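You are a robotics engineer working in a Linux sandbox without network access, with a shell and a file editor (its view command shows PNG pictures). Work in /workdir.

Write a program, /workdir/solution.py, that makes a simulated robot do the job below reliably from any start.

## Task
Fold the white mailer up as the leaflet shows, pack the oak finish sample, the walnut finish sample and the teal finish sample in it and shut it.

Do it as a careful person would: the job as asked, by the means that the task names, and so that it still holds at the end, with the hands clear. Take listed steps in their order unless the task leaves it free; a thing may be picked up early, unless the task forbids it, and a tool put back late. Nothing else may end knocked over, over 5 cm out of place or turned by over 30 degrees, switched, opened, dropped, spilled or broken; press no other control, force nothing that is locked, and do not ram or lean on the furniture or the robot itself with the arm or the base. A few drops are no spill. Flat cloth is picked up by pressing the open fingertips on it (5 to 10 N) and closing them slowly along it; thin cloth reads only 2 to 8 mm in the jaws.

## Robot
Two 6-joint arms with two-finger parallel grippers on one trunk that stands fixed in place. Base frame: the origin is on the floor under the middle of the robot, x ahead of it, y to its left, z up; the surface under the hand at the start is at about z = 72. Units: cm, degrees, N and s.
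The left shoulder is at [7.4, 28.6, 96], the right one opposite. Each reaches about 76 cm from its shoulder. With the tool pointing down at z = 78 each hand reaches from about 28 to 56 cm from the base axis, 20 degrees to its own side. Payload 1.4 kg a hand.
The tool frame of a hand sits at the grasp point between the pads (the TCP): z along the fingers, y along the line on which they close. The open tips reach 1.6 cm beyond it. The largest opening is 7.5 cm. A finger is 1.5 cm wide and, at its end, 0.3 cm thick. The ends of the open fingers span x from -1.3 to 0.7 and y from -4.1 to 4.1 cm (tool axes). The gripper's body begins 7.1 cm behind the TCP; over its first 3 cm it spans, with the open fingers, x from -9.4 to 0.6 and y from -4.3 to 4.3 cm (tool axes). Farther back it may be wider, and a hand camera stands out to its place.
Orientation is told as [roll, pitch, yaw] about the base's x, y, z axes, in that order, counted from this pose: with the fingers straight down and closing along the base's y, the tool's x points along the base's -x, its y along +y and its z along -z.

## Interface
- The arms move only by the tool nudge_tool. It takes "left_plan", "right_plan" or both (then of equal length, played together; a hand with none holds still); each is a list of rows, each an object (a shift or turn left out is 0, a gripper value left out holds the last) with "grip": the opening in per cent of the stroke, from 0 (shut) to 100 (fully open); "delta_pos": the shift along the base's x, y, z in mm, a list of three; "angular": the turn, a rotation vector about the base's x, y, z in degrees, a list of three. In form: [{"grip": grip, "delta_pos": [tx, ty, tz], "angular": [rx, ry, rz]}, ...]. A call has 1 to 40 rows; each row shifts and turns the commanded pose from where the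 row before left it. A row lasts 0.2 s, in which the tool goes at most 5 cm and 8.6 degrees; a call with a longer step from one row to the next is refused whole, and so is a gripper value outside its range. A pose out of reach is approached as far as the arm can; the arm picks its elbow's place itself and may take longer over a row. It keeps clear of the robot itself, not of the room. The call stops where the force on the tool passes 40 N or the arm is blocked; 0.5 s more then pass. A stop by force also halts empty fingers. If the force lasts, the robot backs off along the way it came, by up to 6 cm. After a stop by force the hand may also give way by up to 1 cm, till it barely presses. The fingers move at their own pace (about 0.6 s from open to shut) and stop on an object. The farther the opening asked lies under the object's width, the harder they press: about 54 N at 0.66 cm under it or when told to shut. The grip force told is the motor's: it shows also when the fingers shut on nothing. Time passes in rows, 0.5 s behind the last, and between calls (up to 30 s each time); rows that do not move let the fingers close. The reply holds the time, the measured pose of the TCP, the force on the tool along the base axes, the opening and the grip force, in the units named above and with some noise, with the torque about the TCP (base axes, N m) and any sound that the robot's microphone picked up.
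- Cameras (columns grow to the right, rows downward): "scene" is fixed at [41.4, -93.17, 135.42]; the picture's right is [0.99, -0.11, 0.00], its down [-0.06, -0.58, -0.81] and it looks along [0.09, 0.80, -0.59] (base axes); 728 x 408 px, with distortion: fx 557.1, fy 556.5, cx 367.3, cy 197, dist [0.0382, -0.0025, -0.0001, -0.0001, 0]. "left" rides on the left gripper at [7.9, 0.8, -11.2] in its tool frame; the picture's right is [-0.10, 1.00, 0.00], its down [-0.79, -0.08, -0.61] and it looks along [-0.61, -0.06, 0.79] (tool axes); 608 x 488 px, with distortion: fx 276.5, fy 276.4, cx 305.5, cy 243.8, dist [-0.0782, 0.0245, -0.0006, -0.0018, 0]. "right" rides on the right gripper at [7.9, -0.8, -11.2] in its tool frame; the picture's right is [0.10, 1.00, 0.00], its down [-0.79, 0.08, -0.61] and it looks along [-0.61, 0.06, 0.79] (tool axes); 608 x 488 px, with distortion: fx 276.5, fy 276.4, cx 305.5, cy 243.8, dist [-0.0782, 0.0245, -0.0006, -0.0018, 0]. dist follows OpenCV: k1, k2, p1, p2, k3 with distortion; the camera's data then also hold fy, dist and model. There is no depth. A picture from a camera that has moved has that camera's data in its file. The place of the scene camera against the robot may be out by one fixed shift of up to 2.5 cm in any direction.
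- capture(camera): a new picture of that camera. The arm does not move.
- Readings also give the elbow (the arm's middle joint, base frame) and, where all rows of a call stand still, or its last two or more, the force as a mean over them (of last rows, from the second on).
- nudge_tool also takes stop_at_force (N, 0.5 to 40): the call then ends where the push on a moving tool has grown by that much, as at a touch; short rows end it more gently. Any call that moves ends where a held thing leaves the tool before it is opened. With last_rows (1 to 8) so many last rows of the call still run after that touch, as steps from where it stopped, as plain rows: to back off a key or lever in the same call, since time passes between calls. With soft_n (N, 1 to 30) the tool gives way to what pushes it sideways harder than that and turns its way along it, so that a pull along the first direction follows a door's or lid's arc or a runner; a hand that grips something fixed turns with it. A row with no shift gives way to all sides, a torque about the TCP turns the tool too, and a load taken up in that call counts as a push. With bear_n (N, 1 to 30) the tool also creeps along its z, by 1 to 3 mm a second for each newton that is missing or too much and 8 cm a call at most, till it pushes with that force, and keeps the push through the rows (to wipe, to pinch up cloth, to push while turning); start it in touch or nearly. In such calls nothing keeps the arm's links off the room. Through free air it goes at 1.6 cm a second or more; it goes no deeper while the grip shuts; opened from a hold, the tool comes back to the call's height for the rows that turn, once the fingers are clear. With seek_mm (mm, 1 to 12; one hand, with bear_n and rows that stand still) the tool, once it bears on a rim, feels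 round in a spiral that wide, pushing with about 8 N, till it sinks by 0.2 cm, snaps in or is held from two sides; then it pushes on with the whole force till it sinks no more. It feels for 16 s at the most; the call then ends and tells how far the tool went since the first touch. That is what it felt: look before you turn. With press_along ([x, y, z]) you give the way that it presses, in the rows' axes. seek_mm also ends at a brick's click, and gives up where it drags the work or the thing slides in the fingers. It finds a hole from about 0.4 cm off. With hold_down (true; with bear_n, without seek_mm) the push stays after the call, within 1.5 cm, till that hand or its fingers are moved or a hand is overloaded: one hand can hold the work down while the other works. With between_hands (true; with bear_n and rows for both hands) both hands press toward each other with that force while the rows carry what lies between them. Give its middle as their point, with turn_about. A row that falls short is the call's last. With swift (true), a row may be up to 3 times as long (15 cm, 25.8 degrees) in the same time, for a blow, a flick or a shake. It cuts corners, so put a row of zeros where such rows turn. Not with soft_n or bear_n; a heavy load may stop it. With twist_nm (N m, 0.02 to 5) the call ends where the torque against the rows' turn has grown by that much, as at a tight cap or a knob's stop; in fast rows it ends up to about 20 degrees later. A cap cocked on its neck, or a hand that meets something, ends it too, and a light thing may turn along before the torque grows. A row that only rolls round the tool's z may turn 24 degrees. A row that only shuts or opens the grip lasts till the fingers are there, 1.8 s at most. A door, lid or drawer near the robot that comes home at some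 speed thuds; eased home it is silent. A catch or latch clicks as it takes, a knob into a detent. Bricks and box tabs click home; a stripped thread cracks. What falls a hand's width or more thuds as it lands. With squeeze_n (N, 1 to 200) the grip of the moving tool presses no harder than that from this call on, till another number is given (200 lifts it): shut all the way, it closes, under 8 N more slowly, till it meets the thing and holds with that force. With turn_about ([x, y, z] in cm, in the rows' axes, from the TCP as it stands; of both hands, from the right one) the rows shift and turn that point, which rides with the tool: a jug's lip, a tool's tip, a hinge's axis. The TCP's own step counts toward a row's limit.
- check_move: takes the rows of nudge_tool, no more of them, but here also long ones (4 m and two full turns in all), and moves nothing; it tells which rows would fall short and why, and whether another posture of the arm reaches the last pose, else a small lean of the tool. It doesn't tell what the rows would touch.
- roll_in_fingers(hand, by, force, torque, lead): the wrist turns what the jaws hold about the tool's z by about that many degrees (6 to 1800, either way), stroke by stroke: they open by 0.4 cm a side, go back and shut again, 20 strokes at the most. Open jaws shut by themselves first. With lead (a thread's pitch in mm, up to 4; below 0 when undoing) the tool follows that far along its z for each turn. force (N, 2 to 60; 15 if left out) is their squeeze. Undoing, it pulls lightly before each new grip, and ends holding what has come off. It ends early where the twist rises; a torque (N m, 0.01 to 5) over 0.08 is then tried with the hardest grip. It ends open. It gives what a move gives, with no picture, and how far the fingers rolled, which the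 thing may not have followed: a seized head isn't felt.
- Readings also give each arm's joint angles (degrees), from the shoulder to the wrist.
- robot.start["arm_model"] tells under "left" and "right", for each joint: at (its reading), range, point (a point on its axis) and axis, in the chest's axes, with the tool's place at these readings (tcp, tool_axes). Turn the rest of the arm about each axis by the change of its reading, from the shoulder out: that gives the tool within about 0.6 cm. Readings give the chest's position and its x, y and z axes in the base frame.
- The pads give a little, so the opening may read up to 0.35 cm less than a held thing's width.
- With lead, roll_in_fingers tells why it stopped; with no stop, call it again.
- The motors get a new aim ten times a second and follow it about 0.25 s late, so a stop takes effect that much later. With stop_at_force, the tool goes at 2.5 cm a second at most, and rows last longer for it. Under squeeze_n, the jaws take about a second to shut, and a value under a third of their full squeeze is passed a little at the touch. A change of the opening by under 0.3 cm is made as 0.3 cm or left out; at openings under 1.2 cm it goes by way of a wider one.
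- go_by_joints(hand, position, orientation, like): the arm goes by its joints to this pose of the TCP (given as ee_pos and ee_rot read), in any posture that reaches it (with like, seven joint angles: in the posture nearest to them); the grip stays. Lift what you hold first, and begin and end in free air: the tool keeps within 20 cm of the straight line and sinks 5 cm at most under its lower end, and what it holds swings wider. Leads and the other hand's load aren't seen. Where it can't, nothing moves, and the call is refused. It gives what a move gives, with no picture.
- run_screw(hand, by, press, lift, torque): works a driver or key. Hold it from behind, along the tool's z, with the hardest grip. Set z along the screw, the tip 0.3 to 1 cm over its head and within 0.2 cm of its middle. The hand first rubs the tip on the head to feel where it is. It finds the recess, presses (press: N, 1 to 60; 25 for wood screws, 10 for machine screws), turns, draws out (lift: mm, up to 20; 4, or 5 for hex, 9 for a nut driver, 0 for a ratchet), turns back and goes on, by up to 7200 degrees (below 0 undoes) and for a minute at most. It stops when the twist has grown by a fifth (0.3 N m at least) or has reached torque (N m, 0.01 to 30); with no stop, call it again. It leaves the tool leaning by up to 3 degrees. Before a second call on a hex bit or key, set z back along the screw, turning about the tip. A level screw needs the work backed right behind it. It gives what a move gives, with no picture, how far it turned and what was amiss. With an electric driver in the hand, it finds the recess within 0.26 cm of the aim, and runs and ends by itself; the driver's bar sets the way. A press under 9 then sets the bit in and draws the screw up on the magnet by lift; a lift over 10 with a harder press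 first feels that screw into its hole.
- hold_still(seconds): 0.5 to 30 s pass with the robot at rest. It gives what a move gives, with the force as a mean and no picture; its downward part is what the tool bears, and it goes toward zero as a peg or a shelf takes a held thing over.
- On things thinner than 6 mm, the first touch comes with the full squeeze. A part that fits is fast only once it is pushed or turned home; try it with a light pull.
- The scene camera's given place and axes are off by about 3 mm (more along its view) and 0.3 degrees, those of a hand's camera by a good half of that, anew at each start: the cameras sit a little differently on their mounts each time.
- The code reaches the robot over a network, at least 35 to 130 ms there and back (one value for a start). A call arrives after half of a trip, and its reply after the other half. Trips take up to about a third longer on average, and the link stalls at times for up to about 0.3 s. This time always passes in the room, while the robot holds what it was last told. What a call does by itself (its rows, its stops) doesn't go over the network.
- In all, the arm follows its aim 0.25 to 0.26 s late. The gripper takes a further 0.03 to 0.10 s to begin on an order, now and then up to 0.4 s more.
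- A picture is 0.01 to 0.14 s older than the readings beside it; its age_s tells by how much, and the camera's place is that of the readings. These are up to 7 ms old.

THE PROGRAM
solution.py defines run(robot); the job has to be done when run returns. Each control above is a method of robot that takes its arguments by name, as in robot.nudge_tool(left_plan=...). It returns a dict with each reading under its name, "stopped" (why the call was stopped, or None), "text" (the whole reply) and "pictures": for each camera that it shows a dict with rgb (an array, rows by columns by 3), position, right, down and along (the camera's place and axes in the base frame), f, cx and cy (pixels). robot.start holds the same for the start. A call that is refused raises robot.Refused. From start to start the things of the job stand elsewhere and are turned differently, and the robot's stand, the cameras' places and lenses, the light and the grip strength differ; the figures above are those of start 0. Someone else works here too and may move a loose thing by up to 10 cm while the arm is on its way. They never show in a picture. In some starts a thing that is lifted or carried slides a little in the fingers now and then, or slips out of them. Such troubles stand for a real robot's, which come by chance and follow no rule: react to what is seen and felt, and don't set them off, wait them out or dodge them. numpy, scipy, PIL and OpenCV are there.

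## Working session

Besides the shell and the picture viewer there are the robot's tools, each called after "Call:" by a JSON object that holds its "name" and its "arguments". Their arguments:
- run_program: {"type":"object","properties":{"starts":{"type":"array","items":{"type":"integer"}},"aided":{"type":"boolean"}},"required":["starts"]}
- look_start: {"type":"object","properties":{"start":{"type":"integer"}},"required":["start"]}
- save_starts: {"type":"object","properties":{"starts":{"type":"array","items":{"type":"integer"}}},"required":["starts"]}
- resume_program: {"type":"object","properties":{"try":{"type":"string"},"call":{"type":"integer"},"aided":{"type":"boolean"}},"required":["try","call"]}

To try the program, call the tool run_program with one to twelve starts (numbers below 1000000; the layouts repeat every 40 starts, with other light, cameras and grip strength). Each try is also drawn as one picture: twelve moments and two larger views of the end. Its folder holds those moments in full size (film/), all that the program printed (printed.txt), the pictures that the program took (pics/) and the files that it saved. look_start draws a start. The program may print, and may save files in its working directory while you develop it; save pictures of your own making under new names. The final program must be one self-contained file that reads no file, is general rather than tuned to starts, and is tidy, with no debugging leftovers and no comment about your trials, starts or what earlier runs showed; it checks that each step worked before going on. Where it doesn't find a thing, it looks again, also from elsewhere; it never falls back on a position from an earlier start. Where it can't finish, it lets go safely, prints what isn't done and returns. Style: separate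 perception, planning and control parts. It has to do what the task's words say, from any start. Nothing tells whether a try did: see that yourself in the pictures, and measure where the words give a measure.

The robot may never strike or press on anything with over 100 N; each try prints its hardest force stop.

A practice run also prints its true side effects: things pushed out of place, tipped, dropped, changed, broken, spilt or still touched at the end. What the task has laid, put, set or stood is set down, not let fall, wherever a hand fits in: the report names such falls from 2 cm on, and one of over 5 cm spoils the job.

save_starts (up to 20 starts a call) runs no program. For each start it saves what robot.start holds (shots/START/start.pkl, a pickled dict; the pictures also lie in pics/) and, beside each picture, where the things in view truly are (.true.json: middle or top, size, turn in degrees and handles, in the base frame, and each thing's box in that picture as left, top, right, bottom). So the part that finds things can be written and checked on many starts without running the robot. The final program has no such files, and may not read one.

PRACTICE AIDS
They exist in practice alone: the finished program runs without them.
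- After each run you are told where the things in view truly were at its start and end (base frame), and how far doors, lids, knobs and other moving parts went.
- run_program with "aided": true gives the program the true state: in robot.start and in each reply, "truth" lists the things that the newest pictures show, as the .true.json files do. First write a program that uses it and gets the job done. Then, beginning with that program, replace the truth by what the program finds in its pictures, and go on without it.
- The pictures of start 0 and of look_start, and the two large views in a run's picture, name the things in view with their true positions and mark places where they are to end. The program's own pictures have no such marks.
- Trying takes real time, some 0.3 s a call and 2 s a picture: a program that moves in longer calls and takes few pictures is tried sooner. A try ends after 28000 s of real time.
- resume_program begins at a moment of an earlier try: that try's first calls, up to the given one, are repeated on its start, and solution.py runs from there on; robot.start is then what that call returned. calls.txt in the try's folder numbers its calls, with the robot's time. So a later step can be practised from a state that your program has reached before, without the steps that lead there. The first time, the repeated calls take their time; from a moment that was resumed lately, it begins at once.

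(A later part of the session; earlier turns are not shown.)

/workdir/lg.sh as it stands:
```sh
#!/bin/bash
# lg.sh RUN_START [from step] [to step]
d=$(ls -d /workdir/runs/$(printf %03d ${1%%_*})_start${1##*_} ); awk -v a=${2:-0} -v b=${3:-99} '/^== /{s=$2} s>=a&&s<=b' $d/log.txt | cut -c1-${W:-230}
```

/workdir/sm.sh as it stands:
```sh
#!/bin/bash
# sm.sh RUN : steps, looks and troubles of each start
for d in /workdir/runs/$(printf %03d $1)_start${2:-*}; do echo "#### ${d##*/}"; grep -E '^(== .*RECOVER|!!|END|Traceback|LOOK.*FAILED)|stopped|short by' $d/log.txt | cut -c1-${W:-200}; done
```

Call:
{"name": "run_program", "arguments": {"starts": [11,5,33,0,7,13,17,28], "aided": true}}

```text
start 11: the program ran to its end; ended at 377 s after 204 calls; force stops 0; side effects: sample mailer is still touched; sample mailer front is still touched; picture: runs/087_start11/film.png
truly, at the start (base frame, cm): white mailer middle [28.0, 16.7, 72.1], turned -123.0 degrees; oak finish sample middle [40.8, -14.6, 74.2], turned 85.0 degrees; white mailer inside top [28.3, 16.5, 72.3], turned -123.0 degrees; walnut finish sample middle [31.9, -13.8, 74.2], turned 85.0 degrees; teal finish sample middle [22.9, -13.1, 74.2], turned 85.0 degrees; sample board middle [31.9, -13.8, 72.7], turned 85.0 degrees; white mailer right lid wing middle [36.6, -2.3, 72.1], turned to 0.0 degrees (shut 90.0, open 0.0); white mailer right back ear middle [28.7, 1.9, 72.1], turned to 0.0 degrees (shut 90.0, open 0.0); white mailer tuck flap middle [49.7, 2.4, 72.1], turned to -0.0 degrees (shut 90.0, open 0.0); white mailer lid middle [42.7, 7.0, 72.1], turned to -0.0 degrees (shut 90.0, open 0.0); white mailer back wall middle [35.4, 11.8, 72.1], turned to -0.0 degrees (shut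 90.0, open 0.0); white mailer front wall middle [20.6, 21.6, 72.1], turned to 0.0 degrees (shut 90.0, open 0.0); white mailer left outer wall middle [35.2, 27.6, 72.1], turned to -0.0 degrees (shut 90.0, open 0.0); white mailer right inner wall middle [16.9, -0.2, 72.1], turned to 0.0 degrees (shut 90.0, open 0.0); white mailer right wall top middle [18.8, 2.8, 72.1], turned to -0.0 degrees (shut 90.0, open 0.0); white mailer right outer wall middle [20.8, 5.8, 72.1], turned to -0.0 degrees (shut 90.0, open 0.0)
truly, at the end (base frame, cm): white mailer middle [38.6, 19.9, 73.6], turned -90.0 degrees; oak finish sample middle [40.8, -14.6, 74.2], turned 85.0 degrees; white mailer inside top [39.0, 19.9, 73.7], turned -90.0 degrees; walnut finish sample middle [31.9, -13.8, 74.2], turned 85.0 degrees; teal finish sample middle [22.9, -13.1, 74.2], turned 85.0 degrees; white mailer left front ear middle [33.3, 31.9, 78.2], turned to -0.9 degrees (shut 90.0, open 0.0); white mailer front wall middle [33.4, 19.9, 78.3], turned to 79.2 degrees (shut 90.0, open 0.0); white mailer left outer wall middle [38.5, 33.0, 73.7], turned to 0.7 degrees (shut 90.0, open 0.0); white mailer left wall top middle [38.5, 36.6, 73.7], turned to -0.0 degrees (shut 90.0, open 0.0); white mailer left inner wall middle [38.5, 40.1, 73.8], turned to -0.0 degrees (shut 90.0, open 0.0); white mailer left back ear middle [47.0, 31.9, 72.8], turned to -1.2 degrees (shut 90.0, open 0.0); white mailer back wall middle [47.2, 19.9, 72.9], turned to 27.5 degrees (shut 90.0, open 0.0); white mailer right front ear middle [35.9, 10.3, 78.0], turned to 87.5 degrees (shut 90.0, open 0.0); white mailer right outer wall middle [38.6, 6.8, 73.7], turned to 0.8 degrees (shut 90.0, open 0.0); white mailer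 right wall top middle [38.7, 3.2, 73.7], turned to 0.0 degrees (shut 90.0, open 0.0); white mailer right back ear middle [46.6, 9.7, 75.2], turned to 73.3 degrees (shut 90.0, open 0.0)
truly, parts that move: white mailer right lid wing turns from 90 (shut) to 0 (open) degrees: 0 at the start, 0 to 0.1 on the way, 0.1 at the end; white mailer right back ear turns from 90 (shut) to 0 (open) degrees: 0 at the start, -46.3 to 124.5 on the way, 73.3 at the end; white mailer tuck flap turns from 90 (shut) to 0 (open) degrees: -0 at the start, -0 to -0 on the way, 0 at the end; white mailer lid turns from 90 (shut) to 0 (open) degrees: -0 at the start, -2.4 to 0.6 on the way, -0.8 at the end; white mailer back wall turns from 90 (shut) to 0 (open) degrees: -0 at the start, -0 to 152.7 on the way, 27.5 at the end; white mailer front wall turns from 90 (shut) to 0 (open) degrees: 0 at the start, 0 to 137.4 on the way, 79.2 at the end; white mailer left outer wall turns from 90 (shut) to 0 (open) degrees: -0 at the start, -0.2 to 0.7 on the way, 0.7 at the end; white mailer right inner wall turns from 90 (shut) to 0 (open) degrees: 0 at the start, 0 to 0 on the way, -0 at the end

start 5: the program ran to its end; ended at 380 s after 197 calls; force stops 0; side effects: sample mailer right side is still touched; sample mailer right inner is still touched; sample mailer left side is still touched; sample mailer left inner is still touched; picture: runs/087_start5/film.png
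truly, at the start (base frame, cm): white mailer middle [37.1, 11.4, 72.1], turned -61.0 degrees; oak finish sample middle [30.3, -22.5, 74.2], turned -78.0 degrees; white mailer inside top [37.4, 11.6, 72.3], turned -61.0 degrees; walnut finish sample middle [39.1, -20.7, 74.2], turned -78.0 degrees; teal finish sample middle [48.0, -18.9, 74.2], turned -78.0 degrees; white mailer front wall middle [29.3, 7.0, 72.1], turned to 0.0 degrees (shut 90.0, open 0.0); white mailer left front ear middle [23.6, 17.6, 72.1], turned to -0.0 degrees (shut 90.0, open 0.0); white mailer right front ear middle [35.3, -3.4, 72.1], turned to -0.0 degrees (shut 90.0, open 0.0); sample board middle [39.1, -20.7, 72.7], turned -78.0 degrees; white mailer left outer wall middle [30.7, 22.8, 72.1], turned to -0.0 degrees (shut 90.0, open 0.0); white mailer back wall middle [44.8, 15.8, 72.1], turned to -0.0 degrees (shut 90.0, open 0.0); white mailer right outer wall middle [43.5, 0.0, 72.1], turned to -0.0 degrees (shut 90.0, open 0.0); white mailer left wall top middle [28.9, 25.9, 72.1], turned to 0.0 degrees (shut 90.0, open 0.0); white mailer left back ear middle [38.8, 26.1, 72.1], turned to 0.0 degrees (shut 90.0, open 0.0); white mailer right wall top middle [45.3, -3.2, 72.1], turned to 0.0 degrees (shut 90.0, open 0.0); white mailer right back ear middle [50.6, 5.2, 72.1], turned to 0.0 degrees (shut 90.0, open 0.0)
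truly, at the end (base frame, cm): white mailer middle [42.7, 6.9, 72.1], turned -90.0 degrees; oak finish sample middle [30.3, -22.5, 74.2], turned -78.0 degrees; white mailer inside top [43.1, 6.9, 72.3], turned -90.0 degrees; walnut finish sample middle [39.1, -20.7, 74.2], turned -78.0 degrees; teal finish sample middle [48.0, -18.9, 74.2], turned -78.0 degrees; white mailer left inner wall middle [42.7, 16.0, 75.7], turned to 109.2 degrees (shut 90.0, open 0.0); white mailer left outer wall middle [42.7, 16.7, 75.4], turned to 90.3 degrees (shut 90.0, open 0.0); white mailer right outer wall middle [42.6, -3.0, 75.4], turned to 89.9 degrees (shut 90.0, open 0.0); white mailer right inner wall middle [42.6, -2.3, 75.7], turned to 107.5 degrees (shut 90.0, open 0.0); white mailer left back ear middle [46.1, 16.3, 75.4], turned to 89.9 degrees (shut 90.0, open 0.0); white mailer left wall top middle [42.7, 16.3, 78.8], turned to 70.9 degrees (shut 90.0, open 0.0); white mailer right wall top middle [42.6, -2.6, 78.8], turned to 72.7 degrees (shut 90.0, open 0.0); white mailer left front ear middle [39.3, 16.4, 75.5], turned to 89.9 degrees (shut 90.0, open 0.0); white mailer right front ear middle [39.1, -2.6, 75.5], turned to 89.5 degrees (shut 90.0, open 0.0); white mailer left lid wing middle [49.3, 17.9, 84.1], turned to 0.1 degrees (shut 90.0, open 0.0); white mailer right lid wing middle [49.2, -4.3, 84.1], turned to 0.1 degrees (shut 90.0, open 0.0)
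truly, parts that move: white mailer front wall turns from 90 (shut) to 0 (open) degrees: 0 at the start, 0 to 135.3 on the way, 84.1 at the end; white mailer left front ear turns from 90 (shut) to 0 (open) degrees: -0 at the start, -1.8 to 150 on the way, 89.9 at the end; white mailer right front ear turns from 90 (shut) to 0 (open) degrees: -0 at the start, -1.8 to 148.9 on the way, 89.5 at the end; white mailer left outer wall turns from 90 (shut) to 0 (open) degrees: -0 at the start, -0.2 to 90.4 on the way, 90.3 at the end; white mailer back wall turns from 90 (shut) to 0 (open) degrees: -0 at the start, -0 to 149.2 on the way, 85.8 at the end; white mailer right outer wall turns from 90 (shut) to 0 (open) degrees: -0 at the start, -0.2 to 90.4 on the way, 89.9 at the end; white mailer left wall top turns from 90 (shut) to 0 (open) degrees: 0 at the start, 0 to 90.5 on the way, 70.9 at the end; white mailer left back ear turns from 90 (shut) to 0 (open) degrees: 0 at the start, -32.2 to 145.9 on the way, 89.9 at the end

start 33: the program ran to its end; ended at 234 s after 136 calls; force stops 0; side effects: sample mailer back is still touched; picture: runs/087_start33/film.png
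truly, at the start (base frame, cm): white mailer middle [37.1, 26.6, 72.1], turned -88.0 degrees; oak finish sample middle [51.9, -16.7, 74.2], turned 85.0 degrees; white mailer inside top [37.5, 26.6, 72.3], turned -88.0 degrees; walnut finish sample middle [42.9, -15.9, 74.2], turned 85.0 degrees; teal finish sample middle [34.0, -15.2, 74.2], turned 85.0 degrees; lipping strip middle [35.0, -60.0, 90.9], turned 90.0 degrees; white mailer right front ear middle [28.7, 14.3, 72.1], turned to -0.0 degrees (shut 90.0, open 0.0); white mailer right outer wall middle [37.5, 13.5, 72.1], turned to -0.0 degrees (shut 90.0, open 0.0); white mailer front wall middle [28.2, 26.3, 72.1], turned to 0.0 degrees (shut 90.0, open 0.0); white mailer right wall top middle [37.7, 9.9, 72.1], turned to 0.0 degrees (shut 90.0, open 0.0); white mailer right inner wall middle [37.8, 6.4, 72.1], turned to 0.0 degrees (shut 90.0, open 0.0); white mailer right back ear middle [46.3, 14.9, 72.1], turned to 0.0 degrees (shut 90.0, open 0.0); painted trim middle [58.0, -61.0, 90.9], turned 90.0 degrees; white mailer back wall middle [46.0, 26.9, 72.1], turned to -0.0 degrees (shut 90.0, open 0.0); white mailer left front ear middle [27.9, 38.3, 72.1], turned to -0.0 degrees (shut 90.0, open 0.0); white mailer left outer wall middle [36.7, 39.7, 72.1], turned to -0.0 degrees (shut 90.0, open 0.0)
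truly, at the end (base frame, cm): white mailer middle [39.7, 11.8, 73.3], turned -14.0 degrees; oak finish sample middle [51.9, -16.7, 74.2], turned 85.0 degrees; white mailer inside top [39.8, 12.2, 73.4], turned -14.0 degrees; walnut finish sample middle [42.9, -15.9, 74.2], turned 85.0 degrees; teal finish sample middle [34.0, -15.2, 74.2], turned 85.0 degrees; white mailer back wall middle [41.9, 20.3, 72.2], turned to 11.8 degrees (shut 90.0, open 0.0); white mailer lid middle [44.0, 28.8, 72.2], turned to 0.6 degrees (shut 90.0, open 0.0); white mailer front wall middle [37.5, 3.4, 75.2], turned to 1.0 degrees (shut 90.0, open 0.0); white mailer right lid wing middle [54.8, 26.0, 72.2], turned to 0.1 degrees (shut 90.0, open 0.0); white mailer right back ear middle [53.4, 17.2, 72.2], turned to 0.1 degrees (shut 90.0, open 0.0); white mailer left lid wing middle [33.3, 31.5, 72.2], turned to 0.1 degrees (shut 90.0, open 0.0); white mailer tuck flap middle [46.1, 36.9, 72.2], turned to 0.0 degrees (shut 90.0, open 0.0); white mailer left back ear middle [30.2, 23.1, 72.2], turned to 0.0 degrees (shut 90.0, open 0.0); white mailer right front ear middle [49.2, 0.5, 75.2], turned to 0.0 degrees (shut 90.0, open 0.0); white mailer right outer wall middle [52.4, 8.5, 73.4], turned to 0.1 degrees (shut 90.0, open 0.0); white mailer left outer wall middle [27.0, 15.0, 73.4], turned to 0.3 degrees (shut 90.0, open 0.0)
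truly, parts that move: white mailer right front ear turns from 90 (shut) to 0 (open) degrees: -0 at the start, -0 to 0.1 on the way, 0 at the end; white mailer right outer wall turns from 90 (shut) to 0 (open) degrees: -0 at the start, -0 to 1.1 on the way, 0.1 at the end; white mailer front wall turns from 90 (shut) to 0 (open) degrees: 0 at the start, 0 to 6.6 on the way, 1 at the end; white mailer right wall top turns from 90 (shut) to 0 (open) degrees: 0 at the start, 0 to 0.1 on the way, -0 at the end; white mailer right inner wall turns from 90 (shut) to 0 (open) degrees: 0 at the start, 0 to 0 on the way, 0 at the end; white mailer right back ear turns from 90 (shut) to 0 (open) degrees: 0 at the start, 0 to 0.1 on the way, 0.1 at the end; white mailer back wall turns from 90 (shut) to 0 (open) degrees: -0 at the start, -0 to 51.2 on the way, 11.8 at the end; white mailer left front ear turns from 90 (shut) to 0 (open) degrees: -0 at the start, -0 to 0.1 on the way, 0 at the end

start 0: the program ran to its end; ended at 292 s after 155 calls; force stops 0; side effects: sample mailer front is still touched; sample mailer right side is still touched; sample mailer right inner is still touched; sample mailer right roll is still touched; picture: runs/087_start0/film.png
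truly, at the start (base frame, cm): white mailer middle [43.8, 0.4, 72.1], turned -23.0 degrees; oak finish sample middle [54.1, -32.9, 74.2], turned 66.0 degrees; white mailer inside top [43.9, 0.7, 72.3], turned -23.0 degrees; walnut finish sample middle [45.9, -29.3, 74.2], turned 66.0 degrees; teal finish sample middle [37.6, -25.7, 74.2], turned 66.0 degrees; white mailer left wall top middle [28.5, 7.0, 72.1], turned to -0.0 degrees (shut 90.0, open 0.0); white mailer left outer wall middle [31.7, 5.6, 72.1], turned to -0.0 degrees (shut 90.0, open 0.0); white mailer left inner wall middle [25.2, 8.4, 72.1], turned to -0.0 degrees (shut 90.0, open 0.0); white mailer left front ear middle [29.3, -2.9, 72.1], turned to -0.0 degrees (shut 90.0, open 0.0); white mailer left back ear middle [36.2, 13.2, 72.1], turned to 0.0 degrees (shut 90.0, open 0.0); white mailer front wall middle [40.2, -7.8, 72.1], turned to 0.0 degrees (shut 90.0, open 0.0); sample board middle [45.9, -29.3, 72.7], turned 66.0 degrees; white mailer back wall middle [47.3, 8.5, 72.1], turned to -0.0 degrees (shut 90.0, open 0.0); white mailer left lid wing middle [40.6, 21.0, 72.1], turned to 0.0 degrees (shut 90.0, open 0.0); white mailer right front ear middle [51.3, -12.4, 72.1], turned to -0.0 degrees (shut 90.0, open 0.0); white mailer lid middle [50.8, 16.6, 72.1], turned to -0.0 degrees (shut 90.0, open 0.0)
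truly, at the end (base frame, cm): white mailer middle [39.4, 11.9, 72.1], turned -87.0 degrees; oak finish sample middle [54.1, -32.9, 74.2], turned 66.0 degrees; white mailer inside top [39.8, 11.9, 72.3], turned -87.0 degrees; walnut finish sample middle [45.9, -29.3, 74.2], turned 66.0 degrees; teal finish sample middle [37.6, -25.7, 74.2], turned 66.0 degrees; white mailer right inner wall middle [39.9, 3.1, 75.7], turned to 97.1 degrees (shut 90.0, open 0.0); white mailer right outer wall middle [40.0, 2.0, 75.4], turned to 89.3 degrees (shut 90.0, open 0.0); white mailer right front ear middle [36.7, 2.2, 75.4], turned to 89.4 degrees (shut 90.0, open 0.0); white mailer right back ear middle [43.2, 2.5, 75.3], turned to 89.5 degrees (shut 90.0, open 0.0); white mailer right wall top middle [40.0, 2.3, 78.7], turned to 74.7 degrees (shut 90.0, open 0.0); white mailer front wall middle [33.6, 11.5, 75.4], turned to 87.3 degrees (shut 90.0, open 0.0); white mailer left front ear middle [32.9, 23.5, 75.3], turned to -0.7 degrees (shut 90.0, open 0.0); white mailer left outer wall middle [38.7, 24.9, 72.2], turned to 0.6 degrees (shut 90.0, open 0.0); white mailer back wall middle [45.2, 12.2, 75.4], turned to 88.4 degrees (shut 90.0, open 0.0); white mailer right lid wing middle [46.1, 1.1, 84.2], turned to 0.1 degrees (shut 90.0, open 0.0); white mailer left wall top middle [38.5, 28.5, 72.2], turned to 1.2 degrees (shut 90.0, open 0.0)
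truly, parts that move: white mailer left wall top turns from 90 (shut) to 0 (open) degrees: -0 at the start, -0 to 4.3 on the way, 1.2 at the end; white mailer left outer wall turns from 90 (shut) to 0 (open) degrees: -0 at the start, -0.2 to 2.6 on the way, 0.6 at the end; white mailer left inner wall turns from 90 (shut) to 0 (open) degrees: -0 at the start, -0 to -0 on the way, -0 at the end; white mailer left front ear turns from 90 (shut) to 0 (open) degrees: -0 at the start, -6.6 to -0 on the way, -0.7 at the end; white mailer left back ear turns from 90 (shut) to 0 (open) degrees: 0 at the start, -56.1 to 0 on the way, -29.2 at the end; white mailer front wall turns from 90 (shut) to 0 (open) degrees: 0 at the start, 0 to 138.2 on the way, 87.3 at the end; white mailer back wall turns from 90 (shut) to 0 (open) degrees: -0 at the start, -0 to 155.4 on the way, 88.4 at the end; white mailer left lid wing turns from 90 (shut) to 0 (open) degrees: 0 at the start, 0 to 0.1 on the way, 0 at the end

start 7: the program ran to its end; ended at 373 s after 193 calls; force stops 0; side effects: sample mailer front is still touched; sample mailer right back ear is still touched; sample mailer right front ear is still touched; sample mailer right inner is still touched; picture: runs/087_start7/film.png
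truly, at the start (base frame, cm): white mailer middle [41.3, 7.2, 72.1], turned -119.0 degrees; oak finish sample middle [55.7, -22.5, 74.2], turned 111.0 degrees; white mailer inside top [41.6, 7.0, 72.3], turned -119.0 degrees; walnut finish sample middle [47.3, -25.7, 74.2], turned 111.0 degrees; teal finish sample middle [38.9, -28.9, 74.2], turned 111.0 degrees; white mailer front wall middle [33.5, 11.4, 72.1], turned to 0.0 degrees (shut 90.0, open 0.0); white mailer right front ear middle [27.8, 0.9, 72.1], turned to -0.0 degrees (shut 90.0, open 0.0); white mailer right outer wall middle [34.9, -4.3, 72.1], turned to -0.0 degrees (shut 90.0, open 0.0); white mailer left front ear middle [39.4, 21.9, 72.1], turned to -0.0 degrees (shut 90.0, open 0.0); white mailer right wall top middle [33.2, -7.5, 72.1], turned to 0.0 degrees (shut 90.0, open 0.0); white mailer back wall middle [49.1, 2.8, 72.1], turned to -0.0 degrees (shut 90.0, open 0.0); white mailer right inner wall middle [31.5, -10.5, 72.1], turned to 0.0 degrees (shut 90.0, open 0.0); white mailer left outer wall middle [47.6, 18.6, 72.1], turned to -0.0 degrees (shut 90.0, open 0.0); white mailer right back ear middle [43.1, -7.6, 72.1], turned to 0.0 degrees (shut 90.0, open 0.0); sample board middle [47.3, -25.7, 72.7], turned 111.0 degrees; white mailer left wall top middle [49.3, 21.8, 72.1], turned to 0.0 degrees (shut 90.0, open 0.0)
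truly, at the end (base frame, cm): white mailer middle [39.9, 10.7, 72.1], turned -89.0 degrees; oak finish sample middle [55.7, -22.5, 74.2], turned 111.0 degrees; white mailer inside top [40.3, 10.7, 72.3], turned -89.0 degrees; walnut finish sample middle [47.3, -25.7, 74.2], turned 111.0 degrees; teal finish sample middle [38.9, -28.9, 74.2], turned 111.0 degrees; white mailer right back ear middle [43.2, 1.3, 75.2], turned to 90.7 degrees (shut 90.0, open 0.0); white mailer right outer wall middle [40.2, -2.4, 72.3], turned to 2.0 degrees (shut 90.0, open 0.0); white mailer right inner wall middle [40.2, -3.2, 74.9], turned to 74.4 degrees (shut 90.0, open 0.0); white mailer right front ear middle [36.9, 1.2, 75.3], turned to 89.7 degrees (shut 90.0, open 0.0); white mailer front wall middle [34.2, 10.6, 75.4], turned to 88.7 degrees (shut 90.0, open 0.0); white mailer left front ear middle [33.9, 22.6, 75.3], turned to -0.9 degrees (shut 90.0, open 0.0); white mailer right wall top middle [40.3, -5.7, 72.7], turned to 67.6 degrees (shut 90.0, open 0.0); white mailer back wall middle [45.5, 10.8, 75.4], turned to 92.2 degrees (shut 90.0, open 0.0); white mailer left outer wall middle [39.7, 23.8, 72.2], turned to 0.5 degrees (shut 90.0, open 0.0); white mailer right lid wing middle [45.4, -0.3, 84.2], turned to 0.1 degrees (shut 90.0, open 0.0); white mailer left wall top middle [39.6, 27.4, 72.2], turned to 1.2 degrees (shut 90.0, open 0.0)
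truly, parts that move: white mailer front wall turns from 90 (shut) to 0 (open) degrees: 0 at the start, -0.1 to 135.9 on the way, 88.7 at the end; white mailer right front ear turns from 90 (shut) to 0 (open) degrees: -0 at the start, -2.7 to 149.7 on the way, 89.7 at the end; white mailer right outer wall turns from 90 (shut) to 0 (open) degrees: -0 at the start, -0.2 to 90.4 on the way, 2 at the end; white mailer left front ear turns from 90 (shut) to 0 (open) degrees: -0 at the start, -2.7 to 0.1 on the way, -0.9 at the end; white mailer right wall top turns from 90 (shut) to 0 (open) degrees: 0 at the start, 0 to 98.4 on the way, 67.6 at the end; white mailer back wall turns from 90 (shut) to 0 (open) degrees: -0 at the start, -0 to 152.9 on the way, 92.2 at the end; white mailer right inner wall turns from 90 (shut) to 0 (open) degrees: 0 at the start, 0 to 98.3 on the way, 74.4 at the end; white mailer left outer wall turns from 90 (shut) to 0 (open) degrees: -0 at the start, -0.2 to 2.6 on the way, 0.5 at the end

start 13: the program ran to its end; ended at 487 s after 279 calls; force stops 0; side effects: none; picture: runs/087_start13/film.png
truly, at the start (base frame, cm): white mailer middle [39.5, 10.1, 72.1], turned -109.0 degrees; oak finish sample middle [33.3, -23.6, 74.2], turned -79.0 degrees; white mailer inside top [39.9, 10.0, 72.3], turned -109.0 degrees; walnut finish sample middle [42.2, -21.9, 74.2], turned -79.0 degrees; teal finish sample middle [51.0, -20.2, 74.2], turned -79.0 degrees; white mailer front wall middle [31.1, 13.0, 72.1], turned to 0.0 degrees (shut 90.0, open 0.0); white mailer right front ear middle [27.3, 1.7, 72.1], turned to -0.0 degrees (shut 90.0, open 0.0); white mailer right outer wall middle [35.2, -2.2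, 72.1], turned to -0.0 degrees (shut 90.0, open 0.0); white mailer right wall top middle [34.0, -5.6, 72.1], turned to 0.0 degrees (shut 90.0, open 0.0); white mailer back wall middle [47.9, 7.2, 72.1], turned to -0.0 degrees (shut 90.0, open 0.0); white mailer right back ear middle [43.8, -4.1, 72.1], turned to 0.0 degrees (shut 90.0, open 0.0); white mailer right inner wall middle [32.8, -9.0, 72.1], turned to 0.0 degrees (shut 90.0, open 0.0); white mailer left front ear middle [35.2, 24.3, 72.1], turned to -0.0 degrees (shut 90.0, open 0.0); white mailer left outer wall middle [43.9, 22.5, 72.1], turned to -0.0 degrees (shut 90.0, open 0.0); sample board middle [42.2, -21.9, 72.7], turned -79.0 degrees; white mailer left back ear middle [51.8, 18.5, 72.1], turned to 0.0 degrees (shut 90.0, open 0.0)
truly, at the end (base frame, cm): white mailer middle [41.5, 6.9, 72.1], turned -90.0 degrees; oak finish sample middle [41.8, 5.7, 73.1], turned 180.0 degrees; white mailer inside top [41.9, 6.9, 72.3], turned -90.0 degrees; walnut finish sample middle [41.8, 5.6, 74.7], turned 180.0 degrees; teal finish sample middle [51.0, -20.2, 74.2], turned -79.0 degrees; white mailer left lid wing middle [45.1, 15.5, 84.3], turned to 92.3 degrees (shut 90.0, open 0.0); white mailer right lid wing middle [47.4, -4.2, 84.2], turned to 0.1 degrees (shut 90.0, open 0.0); white mailer left wall top middle [41.5, 16.4, 78.7], turned to 81.4 degrees (shut 90.0, open 0.0); white mailer left front ear middle [38.3, 16.4, 75.3], turned to 89.5 degrees (shut 90.0, open 0.0); white mailer left outer wall middle [41.5, 16.7, 75.4], turned to 89.6 degrees (shut 90.0, open 0.0); white mailer left inner wall middle [41.5, 16.0, 75.6], turned to 97.9 degrees (shut 90.0, open 0.0); white mailer right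 wall top middle [41.4, -2.6, 78.7], turned to 81.9 degrees (shut 90.0, open 0.0); white mailer left back ear middle [44.7, 16.4, 75.3], turned to 89.5 degrees (shut 90.0, open 0.0); white mailer tuck flap middle [47.8, 6.9, 92.5], turned to 0.0 degrees (shut 90.0, open 0.0); white mailer right outer wall middle [41.4, -3.0, 75.4], turned to 89.6 degrees (shut 90.0, open 0.0); white mailer right inner wall middle [41.4, -2.2, 75.5], turned to 97.4 degrees (shut 90.0, open 0.0)
truly, parts that move: white mailer front wall turns from 90 (shut) to 0 (open) degrees: 0 at the start, -0.1 to 135.7 on the way, 89.4 at the end; white mailer right front ear turns from 90 (shut) to 0 (open) degrees: -0 at the start, -2.3 to 149.8 on the way, 89.5 at the end; white mailer right outer wall turns from 90 (shut) to 0 (open) degrees: -0 at the start, -0.2 to 90.4 on the way, 89.6 at the end; white mailer right wall top turns from 90 (shut) to 0 (open) degrees: 0 at the start, 0 to 99.2 on the way, 81.9 at the end; white mailer back wall turns from 90 (shut) to 0 (open) degrees: -0 at the start, -0 to 154.9 on the way, 89.1 at the end; white mailer right back ear turns from 90 (shut) to 0 (open) degrees: 0 at the start, -54.2 to 146.1 on the way, 89.5 at the end; white mailer right inner wall turns from 90 (shut) to 0 (open) degrees: 0 at the start, 0 to 99.4 on the way, 97.4 at the end; white mailer left front ear turns from 90 (shut) to 0 (open) degrees: -0 at the start, -2.3 to 149.6 on the way, 89.5 at the end

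start 17: the program ran to its end; ended at 674 s after 355 calls; force stops 0; side effects: none; picture: runs/087_start17/film.png
truly, at the start (base frame, cm): white mailer middle [29.3, 15.9, 72.1], turned -51.0 degrees; oak finish sample middle [29.0, -17.0, 74.2], turned -73.0 degrees; white mailer inside top [29.6, 16.2, 72.3], turned -51.0 degrees; walnut finish sample middle [37.6, -14.4, 74.2], turned -73.0 degrees; teal finish sample middle [46.2, -11.8, 74.2], turned -73.0 degrees; sample board middle [37.6, -14.4, 72.7], turned -73.0 degrees; white mailer front wall middle [22.4, 10.4, 72.1], turned to 0.0 degrees (shut 90.0, open 0.0); white mailer back wall middle [36.3, 21.5, 72.1], turned to -0.0 degrees (shut 90.0, open 0.0); white mailer right outer wall middle [37.5, 5.7, 72.1], turned to -0.0 degrees (shut 90.0, open 0.0); white mailer right front ear middle [30.0, 1.1, 72.1], turned to -0.0 degrees (shut 90.0, open 0.0); white mailer right back ear middle [43.7, 12.0, 72.1], turned to 0.0 degrees (shut 90.0, open 0.0); white mailer right wall top middle [39.8, 2.9, 72.1], turned to 0.0 degrees (shut 90.0, open 0.0); white mailer left outer wall middle [21.2, 26.1, 72.1], turned to -0.0 degrees (shut 90.0, open 0.0); white mailer left front ear middle [15.0, 19.8, 72.1], turned to -0.0 degrees (shut 90.0, open 0.0); white mailer left back ear middle [28.7, 30.8, 72.1], turned to 0.0 degrees (shut 90.0, open 0.0); white mailer right inner wall middle [42.0, 0.1, 72.1], turned to 0.0 degrees (shut 90.0, open 0.0)
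truly, at the end (base frame, cm): white mailer middle [49.2, 5.1, 72.1], turned -92.0 degrees; oak finish sample middle [48.9, 4.4, 73.1], turned 179.0 degrees; walnut finish sample middle [49.1, 4.5, 74.7], turned 179.0 degrees; teal finish sample middle [49.0, 4.4, 76.3], turned 179.0 degrees; white mailer left outer wall middle [49.5, 14.9, 75.4], turned to 89.6 degrees (shut 90.0, open 0.0); white mailer left inner wall middle [49.5, 14.2, 75.6], turned to 97.7 degrees (shut 90.0, open 0.0); white mailer left wall top middle [49.5, 14.6, 78.7], turned to 81.6 degrees (shut 90.0, open 0.0); white mailer tuck flap middle [46.3, 5.2, 88.1], turned to 58.1 degrees (shut 90.0, open 0.0); white mailer front wall middle [43.5, 5.3, 75.4], turned to 89.5 degrees (shut 90.0, open 0.0); white mailer right lid wing middle [49.7, -3.5, 82.1], turned to 93.9 degrees (shut 90.0, open 0.0); white mailer left lid wing middle [50.2, 13.7, 82.1], turned to 92.7 degrees (shut 90.0, open 0.0); white mailer right wall top middle [48.9, -4.4, 78.7], turned to 84.0 degrees (shut 90.0, open 0.0); white mailer lid middle [52.0, 5.0, 83.4], turned to 31.2 degrees (shut 90.0, open 0.0); white mailer right front ear middle [45.7, -4.3, 75.3], turned to 89.5 degrees (shut 90.0, open 0.0); white mailer right inner wall middle [48.9, -4.0, 75.5], turned to 95.3 degrees (shut 90.0, open 0.0); white mailer right outer wall middle [48.9, -4.8, 75.4], turned to 89.6 degrees (shut 90.0, open 0.0)
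truly, parts that move: white mailer front wall turns from 90 (shut) to 0 (open) degrees: 0 at the start, -0.2 to 135.1 on the way, 89.5 at the end; white mailer back wall turns from 90 (shut) to 0 (open) degrees: -0 at the start, -0 to 153.4 on the way, 89.8 at the end; white mailer right outer wall turns from 90 (shut) to 0 (open) degrees: -0 at the start, -0.2 to 90.4 on the way, 89.6 at the end; white mailer right front ear turns from 90 (shut) to 0 (open) degrees: -0 at the start, -1.4 to 148.4 on the way, 89.5 at the end; white mailer right back ear turns from 90 (shut) to 0 (open) degrees: 0 at the start, -48.7 to 146.8 on the way, 89.5 at the end; white mailer right wall top turns from 90 (shut) to 0 (open) degrees: 0 at the start, 0 to 98.3 on the way, 84 at the end; white mailer left outer wall turns from 90 (shut) to 0 (open) degrees: -0 at the start, -0.2 to 90.4 on the way, 89.6 at the end; white mailer left front ear turns from 90 (shut) to 0 (open) degrees: -0 at the start, -1.4 to 149.7 on the way, 89.5 at the end

start 28: the program ran to its end; ended at 258 s after 162 calls; force stops 0; side effects: sample mailer back is still touched; picture: runs/087_start28/film.png
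truly, at the start (base frame, cm): white mailer middle [35.7, 16.0, 72.1], turned -92.0 degrees; oak finish sample middle [31.5, -16.7, 74.2], turned -98.0 degrees; white mailer inside top [36.1, 15.9, 72.3], turned -92.0 degrees; walnut finish sample middle [40.4, -17.9, 74.2], turned -98.0 degrees; teal finish sample middle [49.3, -19.1, 74.2], turned -98.0 degrees; white mailer back wall middle [44.6, 15.7, 72.1], turned to -0.0 degrees (shut 90.0, open 0.0); white mailer front wall middle [26.8, 16.2, 72.1], turned to 0.0 degrees (shut 90.0, open 0.0); white mailer right outer wall middle [35.2, 2.9, 72.1], turned to -0.0 degrees (shut 90.0, open 0.0); white mailer right inner wall middle [35.0, -4.2, 72.1], turned to 0.0 degrees (shut 90.0, open 0.0); white mailer right back ear middle [44.0, 3.7, 72.1], turned to 0.0 degrees (shut 90.0, open 0.0); sample board middle [40.4, -17.9, 72.7], turned -98.0 degrees; white mailer right front ear middle [26.5, 4.2, 72.1], turned to -0.0 degrees (shut 90.0, open 0.0); white mailer left outer wall middle [36.1, 29.0, 72.1], turned to -0.0 degrees (shut 90.0, open 0.0); white mailer right wall top middle [35.1, -0.7, 72.1], turned to 0.0 degrees (shut 90.0, open 0.0); white mailer left back ear middle [44.8, 27.7, 72.1], turned to 0.0 degrees (shut 90.0, open 0.0); white mailer left front ear middle [27.3, 28.2, 72.1], turned to -0.0 degrees (shut 90.0, open 0.0)
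truly, at the end (base frame, cm): white mailer middle [39.4, 11.8, 73.7], turned -15.0 degrees; oak finish sample middle [31.5, -16.7, 74.2], turned -98.0 degrees; white mailer inside top [39.6, 12.3, 73.8], turned -15.0 degrees; walnut finish sample middle [40.4, -17.9, 74.2], turned -98.0 degrees; teal finish sample middle [49.3, -19.1, 74.2], turned -98.0 degrees; white mailer back wall middle [41.7, 20.2, 72.2], turned to 15.8 degrees (shut 90.0, open 0.0); white mailer lid middle [44.0, 28.7, 72.2], turned to 0.5 degrees (shut 90.0, open 0.0); white mailer front wall middle [37.2, 3.6, 76.3], turned to 1.1 degrees (shut 90.0, open 0.0); white mailer right back ear middle [53.3, 17.0, 72.2], turned to 0.1 degrees (shut 90.0, open 0.0); white mailer left back ear middle [30.1, 23.2, 72.2], turned to 0.1 degrees (shut 90.0, open 0.0); white mailer right lid wing middle [54.7, 25.8, 72.2], turned to 0.1 degrees (shut 90.0, open 0.0); white mailer left lid wing middle [33.3, 31.6, 72.2], turned to 0.1 degrees (shut 90.0, open 0.0); white mailer right front ear middle [48.8, 0.6, 76.2], turned to 0.1 degrees (shut 90.0, open 0.0); white mailer tuck flap middle [46.2, 36.8, 72.2], turned to 0.0 degrees (shut 90.0, open 0.0); white mailer right outer wall middle [52.1, 8.4, 73.8], turned to 0.7 degrees (shut 90.0, open 0.0); white mailer left outer wall middle [26.8, 15.3, 73.8], turned to 0.7 degrees (shut 90.0, open 0.0)
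truly, parts that move: white mailer back wall turns from 90 (shut) to 0 (open) degrees: -0 at the start, -0 to 50.5 on the way, 15.8 at the end; white mailer front wall turns from 90 (shut) to 0 (open) degrees: 0 at the start, -0.4 to 6.4 on the way, 1.1 at the end; white mailer right outer wall turns from 90 (shut) to 0 (open) degrees: -0 at the start, -0 to 1.1 on the way, 0.7 at the end; white mailer right inner wall turns from 90 (shut) to 0 (open) degrees: 0 at the start, -0.1 to 0 on the way, -0.1 at the end; white mailer right back ear turns from 90 (shut) to 0 (open) degrees: 0 at the start, 0 to 0.1 on the way, 0.1 at the end; white mailer right front ear turns from 90 (shut) to 0 (open) degrees: -0 at the start, -0 to 0.2 on the way, 0.1 at the end; white mailer left outer wall turns from 90 (shut) to 0 (open) degrees: -0 at the start, -0 to 0.7 on the way, 0.7 at the end; white mailer right wall top turns from 90 (shut) to 0 (open) degrees: 0 at the start, 0 to 0.1 on the way, 0 at the end
```

```bash
cd /workdir; W=150 ./sm.sh 87
```

```text
#### 087_start0
!! TROUBLE the front wall stands at 53 degrees
== 3 RECOVER call 73
!! TROUBLE the right wall does not click home
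== 8 RECOVER call 155
END t 292 cpu 18 bw=89 fw=87 lfe=-1 rfe=90 lbe=-29 rbe=90 low=1 lwt=1 riw=96 row=90 rwt=75
#### 087_start11
!! TROUBLE the right back ear does not stay folded
== 6 RECOVER call 187
LOOK 33 right FAILED [41.1 21.5 -0.2] B[-2.3 -0.7 1.4] tilt26 fw 69/76 bw 96/? lid 1/? row -1/1 rwt -0/0 riw -0/-0 rfe 86/88 rbe -18/73 lbe -24/-5
LOOK 34 right FAILED [39.5 20. 0.] B[0. -0.1 0.6] tilt15 bw 96/28 fw 89/79 lid 1/? lbe -24/-1 rbe -18/73
!! TROUBLE the mailer was not found
== 5 RECOVER call 204
END t 376 cpu 38 bw=27 fw=79 lfe=-1 rfe=88 lbe=-1 rbe=74
#### 087_start13
268#141 roll_side:1314 R[3. -9.3 2.8]l47 o1.5 bw=87 riw=99 B[0.3 0.6 0.6] stopped in row 8 (right hand): the held thing left the tool; the commanded p
!! TROUBLE the walnut sample is not seen in the mailer
== 17 RECOVER call 252
!! TROUBLE the walnut sample was not found
== 17 RECOVER call 279
END t 487 cpu 31 bw=88 fw=89 lbe=89 rbe=90 rfe=89 low=90 lwt=81 riw=97 row=90 rwt=81 lfe=90 liw=98 lw=92 lid=-2
#### 087_start17
!! TROUBLE the lid stands at 83 degrees
== 22 RECOVER call 344
!! TROUBLE the fingers have missed the left wall
== 19 RECOVER call 355
END t 673 cpu 39 bw=90 fw=88 lbe=90 rbe=90 rfe=90 low=90 lwt=81 riw=95 row=90 rwt=83 lfe=89 liw=98 lw=93 lid=32 rw=94 tuck=58
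#### 087_start28
!! TROUBLE the blank's edge does not come up
== 2 RECOVER call 111
!! TROUBLE the blank's edge does not come up
== 2 RECOVER call 162
END t 258 cpu 20 bw=16 fw=1 lid=1
#### 087_start33
!! TROUBLE the blank's edge does not come up
== 2 RECOVER call 85
!! TROUBLE the blank's edge does not come up
== 2 RECOVER call 136
END t 234 cpu 21 bw=12 fw=1 lid=1
#### 087_start5
!! TROUBLE the right wall does not click home
== 8 RECOVER call 136
!! TROUBLE the left wall does not click home
== 12 RECOVER call 197
END t 380 cpu 20 bw=86 fw=83 lbe=90 rbe=90 rfe=89 low=90 lwt=70 riw=108 row=90 rwt=72 lfe=90 liw=110
#### 087_start7
!! TROUBLE the right wall does not click home
== 8 RECOVER call 146
!! TROUBLE the right wall does not click home
== 8 RECOVER call 193
END t 373 cpu 24 bw=92 fw=88 lfe=-2 rfe=88 lbe=-24 rbe=90 low=1 lwt=1 riw=74 row=2 rwt=68
```

```bash
cd /workdir && W=150 ./lg.sh 87_28 2 2 | head -34; echo; W=150 ./lg.sh 87_33 2 2 | head -18; echo;  W=150 ./lg.sh 87_13 2 2 | head -14; grep -c lift_edge runs/087*/log.txt runs/086*/log.txt runs/084*/log.txt
```

```text
== 2 stand_back_wall call 72
104#73 stand_bac:1044 L[10.4 -0.2 8.9]l55 R[-9.8 -4. 8.]l10 o7.5
105#74 stand_bac:1045 L[10.3 -0.2 2.4]l55
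108#75 stand_bac:1045 L[10.6 -0.1 0.7]l54
109#76 lift_edge:1074 R[-9.6 -4.3 2.2]l10 o7.5
110#77 lift_edge:1075 R[-9.6 -4.3 0.8]l11e[0.2 0. 0.9] o7.5
112#78 lift_edge:1076 R[-8.7 -4. 0.8]l10 o7.5 L[10.3 -0.1 0.7]l54
115#79 lift_edge:1078 R[-0.6 -4.4 12.9]l17e[3.3 -0.1 0.2] o7.5
116#80 lift_edge:1080 R[-4.6 -4. 13.]l9e[-0.6 0.3 0.5] o7.5 L[10.5 -0.1 0.7]l55
117#81 lift_edge:1083 R[-9.9 -4.3 12.5]l10 o7.5
118#82 lift_edge:1074 R[-9.8 -4.6 2.4]l10e[0. -0.3 0.5] o7.5
120#83 lift_edge:1075 R[-9.8 -4.4 0.8]l10e[0. -0.1 0.8] o7.5
122#84 lift_edge:1076 R[-8.7 -4.2 0.7]l10 o7.5 L[10.4 -0.2 0.7]l55
124#85 lift_edge:1078 R[-0.9 -4.4 12.9]l16e[3. -0.1 0.3] o7.5
126#86 lift_edge:1080 R[-4.5 -4.2 13.]l9e[-0.6 0.1 0.5] o7.5 L[10.5 -0.2 0.7]l55
126#87 lift_edge:1083 R[-9.8 -4.3 12.8]l10 o7.5
128#88 lift_edge:1074 R[-9.6 -4.4 2.4]l11 o7.5
129#89 lift_edge:1075 R[-9.7 -4.4 0.8]l11e[0.2 -0.1 0.8] o7.5
131#90 lift_edge:1076 R[-8.8 -4.1 0.8]l10 o7.5 L[10.4 -0.2 0.7]l55
134#91 lift_edge:1078 R[-0.1 -4.4 12.8]l18e[3.8 -0.1 0.1] o7.5
135#92 lift_edge:1080 R[-4.6 -4.1 12.9]l9e[-0.6 0.2 0.4] o7.5 L[10.5 -0.1 0.7]l55
136#93 lift_edge:1083 R[-9.8 -4.4 12.6]l10 o7.5
137#94 lift_edge:1074 R[-9.6 -4.5 2.3]l10 o7.5
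138#95 lift_edge:1075 R[-9.8 -4.4 0.7]l10e[0. -0.1 0.8] o7.5
140#96 lift_edge:1076 R[-8.7 -4.2 0.9]l10 o7.5 L[10.4 -0.2 0.7]l55
143#97 lift_edge:1078 R[-0.7 -4.5 13.1]l17e[3.1 -0.2 0.5] o7.5
144#98 lift_edge:1080 R[-4.6 -4.1 13.2]l9e[-0.6 0.2 0.7] o7.5 L[10.5 -0.1 0.7]l55
146#99 lift_edge:1083 R[-9.9 -4.3 12.6]l10 o7.5
147#100 lift_edge:1074 R[-9.7 -4.4 2.4]l10 o7.5
148#101 lift_edge:1075 R[-9.8 -4.3 0.8]l10e[0. -0. 0.8] o7.5
150#102 lift_edge:1076 R[-8.7 -4.1 0.8]l10 o7.5 L[10.5 -0.1 0.7]l55
152#103 lift_edge:1078 R[-1. -4.3 12.9]l16e[2.8 0. 0.2] o7.5
154#104 lift_edge:1080 R[-4.6 -4.1 13.3]l9e[-0.6 0.2 0.8] o7.5 L[10.5 -0.1 0.7]l55
155#105 lift_edge:1083 R[-9.8 -4.3 12.7]l10 o7.5

== 2 stand_back_wall call 46
72#47 stand_bac:1044 L[10.3 -0. 8.5]l55 R[-9.5 -4.1 8.1]l11 o7.5
73#48 stand_bac:1045 L[10.1 0.1 2.2]l55
76#49 stand_bac:1045 L[10.3 0. 0.5]l55
77#50 lift_edge:1074 R[-9.4 -4.1 2.4]l11e[0.4 0.2 0.5] o7.5
78#51 lift_edge:1075 R[-9.4 -4.1 0.9]l11e[0.4 0.2 1.] o7.5
80#52 lift_edge:1076 R[-8.7 -3.9 0.8]l9 o7.5 L[10.1 -0. 0.5]l55
83#53 lift_edge:1078 R[-0.4 -4.6 12.9]l17e[3.5 -0.3 0.2] o7.5 bw=3 tilt3
84#54 lift_edge:1080 R[-4.3 -4.1 13.3]l10e[-0.3 0.2 0.7] o7.5 L[10.3 0. 0.5]l55 tilt3
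85#55 lift_edge:1083 R[-9.6 -4.2 12.7]l10 o7.5 tilt3
87#56 lift_edge:1074 R[-9.5 -4.3 2.4]l11e[0.3 -0. 0.5] o7.5 tilt3
88#57 lift_edge:1075 R[-9.5 -4.3 0.9]l11e[0.3 0.1 1.] o7.5 tilt3
90#58 lift_edge:1076 R[-8.4 -4.1 0.9]l10 o7.5 L[10.2 0.1 0.4]l55 tilt3
93#59 lift_edge:1078 R[-2.4 -4.2 12.4]l13e[1.4 0.1 -0.2] o7.5 bw=46 fw=6 B[1.8 0. 0.3] tilt46
94#60 lift_edge:1080 R[-4.5 -4. 13.2]l9e[-0.5 0.4 0.7] o7.5 L[10.3 0.1 0.5]l55 bw=12 fw=1 B[0.3 0. 0.3] tilt12
95#61 lift_edge:1083 R[-9.6 -4.2 12.6]l10 o7.5 tilt12
96#62 lift_edge:1074 R[-9.5 -4.2 2.4]l11 o7.5 tilt12
98#63 lift_edge:1075 R[-9.5 -4.3 0.9]l11e[0.3 0.1 0.9] o7.5 bw=5 tilt5

== 2 stand_back_wall call 39
56#40 stand_bac:1044 L[10.2 0.1 8.7]l55 R[-9.7 -4.1 8.1]l10 o7.5
57#41 stand_bac:1045 L[10.3 0. 2.2]l55
59#42 stand_bac:1045 L[10.4 0.1 0.5]l54
61#43 lift_edge:1074 R[-9.6 -4.3 2.1]l11 o7.5
62#44 lift_edge:1075 R[-9.5 -4.4 0.7]l11e[0.3 -0.1 0.7] o7.5
64#45 lift_edge:1076 R[-8.7 -4.2 0.6]l10 o7.5 L[10.2 0.1 0.5]l54
66#46 lift_edge:1078 R[-4.4 -4.3 12.]l9e[-0.5 0.1 -0.6] o7.5 bw=37 fw=7 B[1.3 0.1 0.] tilt38
68#47 lift_edge:1080 R[-4.7 -4.5 13.]l9e[-0.8 -0.2 0.4] o7.5 L[10.4 0.1 0.5]l54 bw=8 fw=0 B[0.2 0. 0.] tilt8
71#48 stand_bac:1047 R[-11.4 -3.6 0.8]l41e[-0.7 -0.1 -0.1] tilt8
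74#49 stand_bac:1049 R[2.1 -3.6 11.1]l46e[-0.8 -0.1 -0.5] bw=72 fw=2 B[4.2 -0. 1.3] tilt73
75#50 stand_bac:1050 R[5.3 -3.4 12.3]l48e[0.4 0.1 0.8] bw=88 B[5.8 0. 1.3] tilt89
76#51 stand_bac:1050 R[7.7 -3.6 11.]l46e[0.3 -0.1 0.6] bw=101 B[7. 0.1 1.3] tilt101
76#52 stand_bac:1050 R[10.1 -3.6 10.5]l45e[0.6 -0.1 1.3] bw=112 B[8.2 0.1 1.3] tilt113
runs/087_start0/log.txt:5
runs/087_start11/log.txt:5
runs/087_start13/log.txt:5
runs/087_start17/log.txt:5
runs/087_start28/log.txt:72
runs/087_start33/log.txt:72
runs/087_start5/log.txt:5
runs/087_start7/log.txt:5
runs/086_start11/log.txt:5
runs/086_start5/log.txt:5
runs/084_start11/log.txt:5
runs/084_start2/log.txt:11
runs/084_start33/log.txt:5
runs/084_start5/log.txt:5
```

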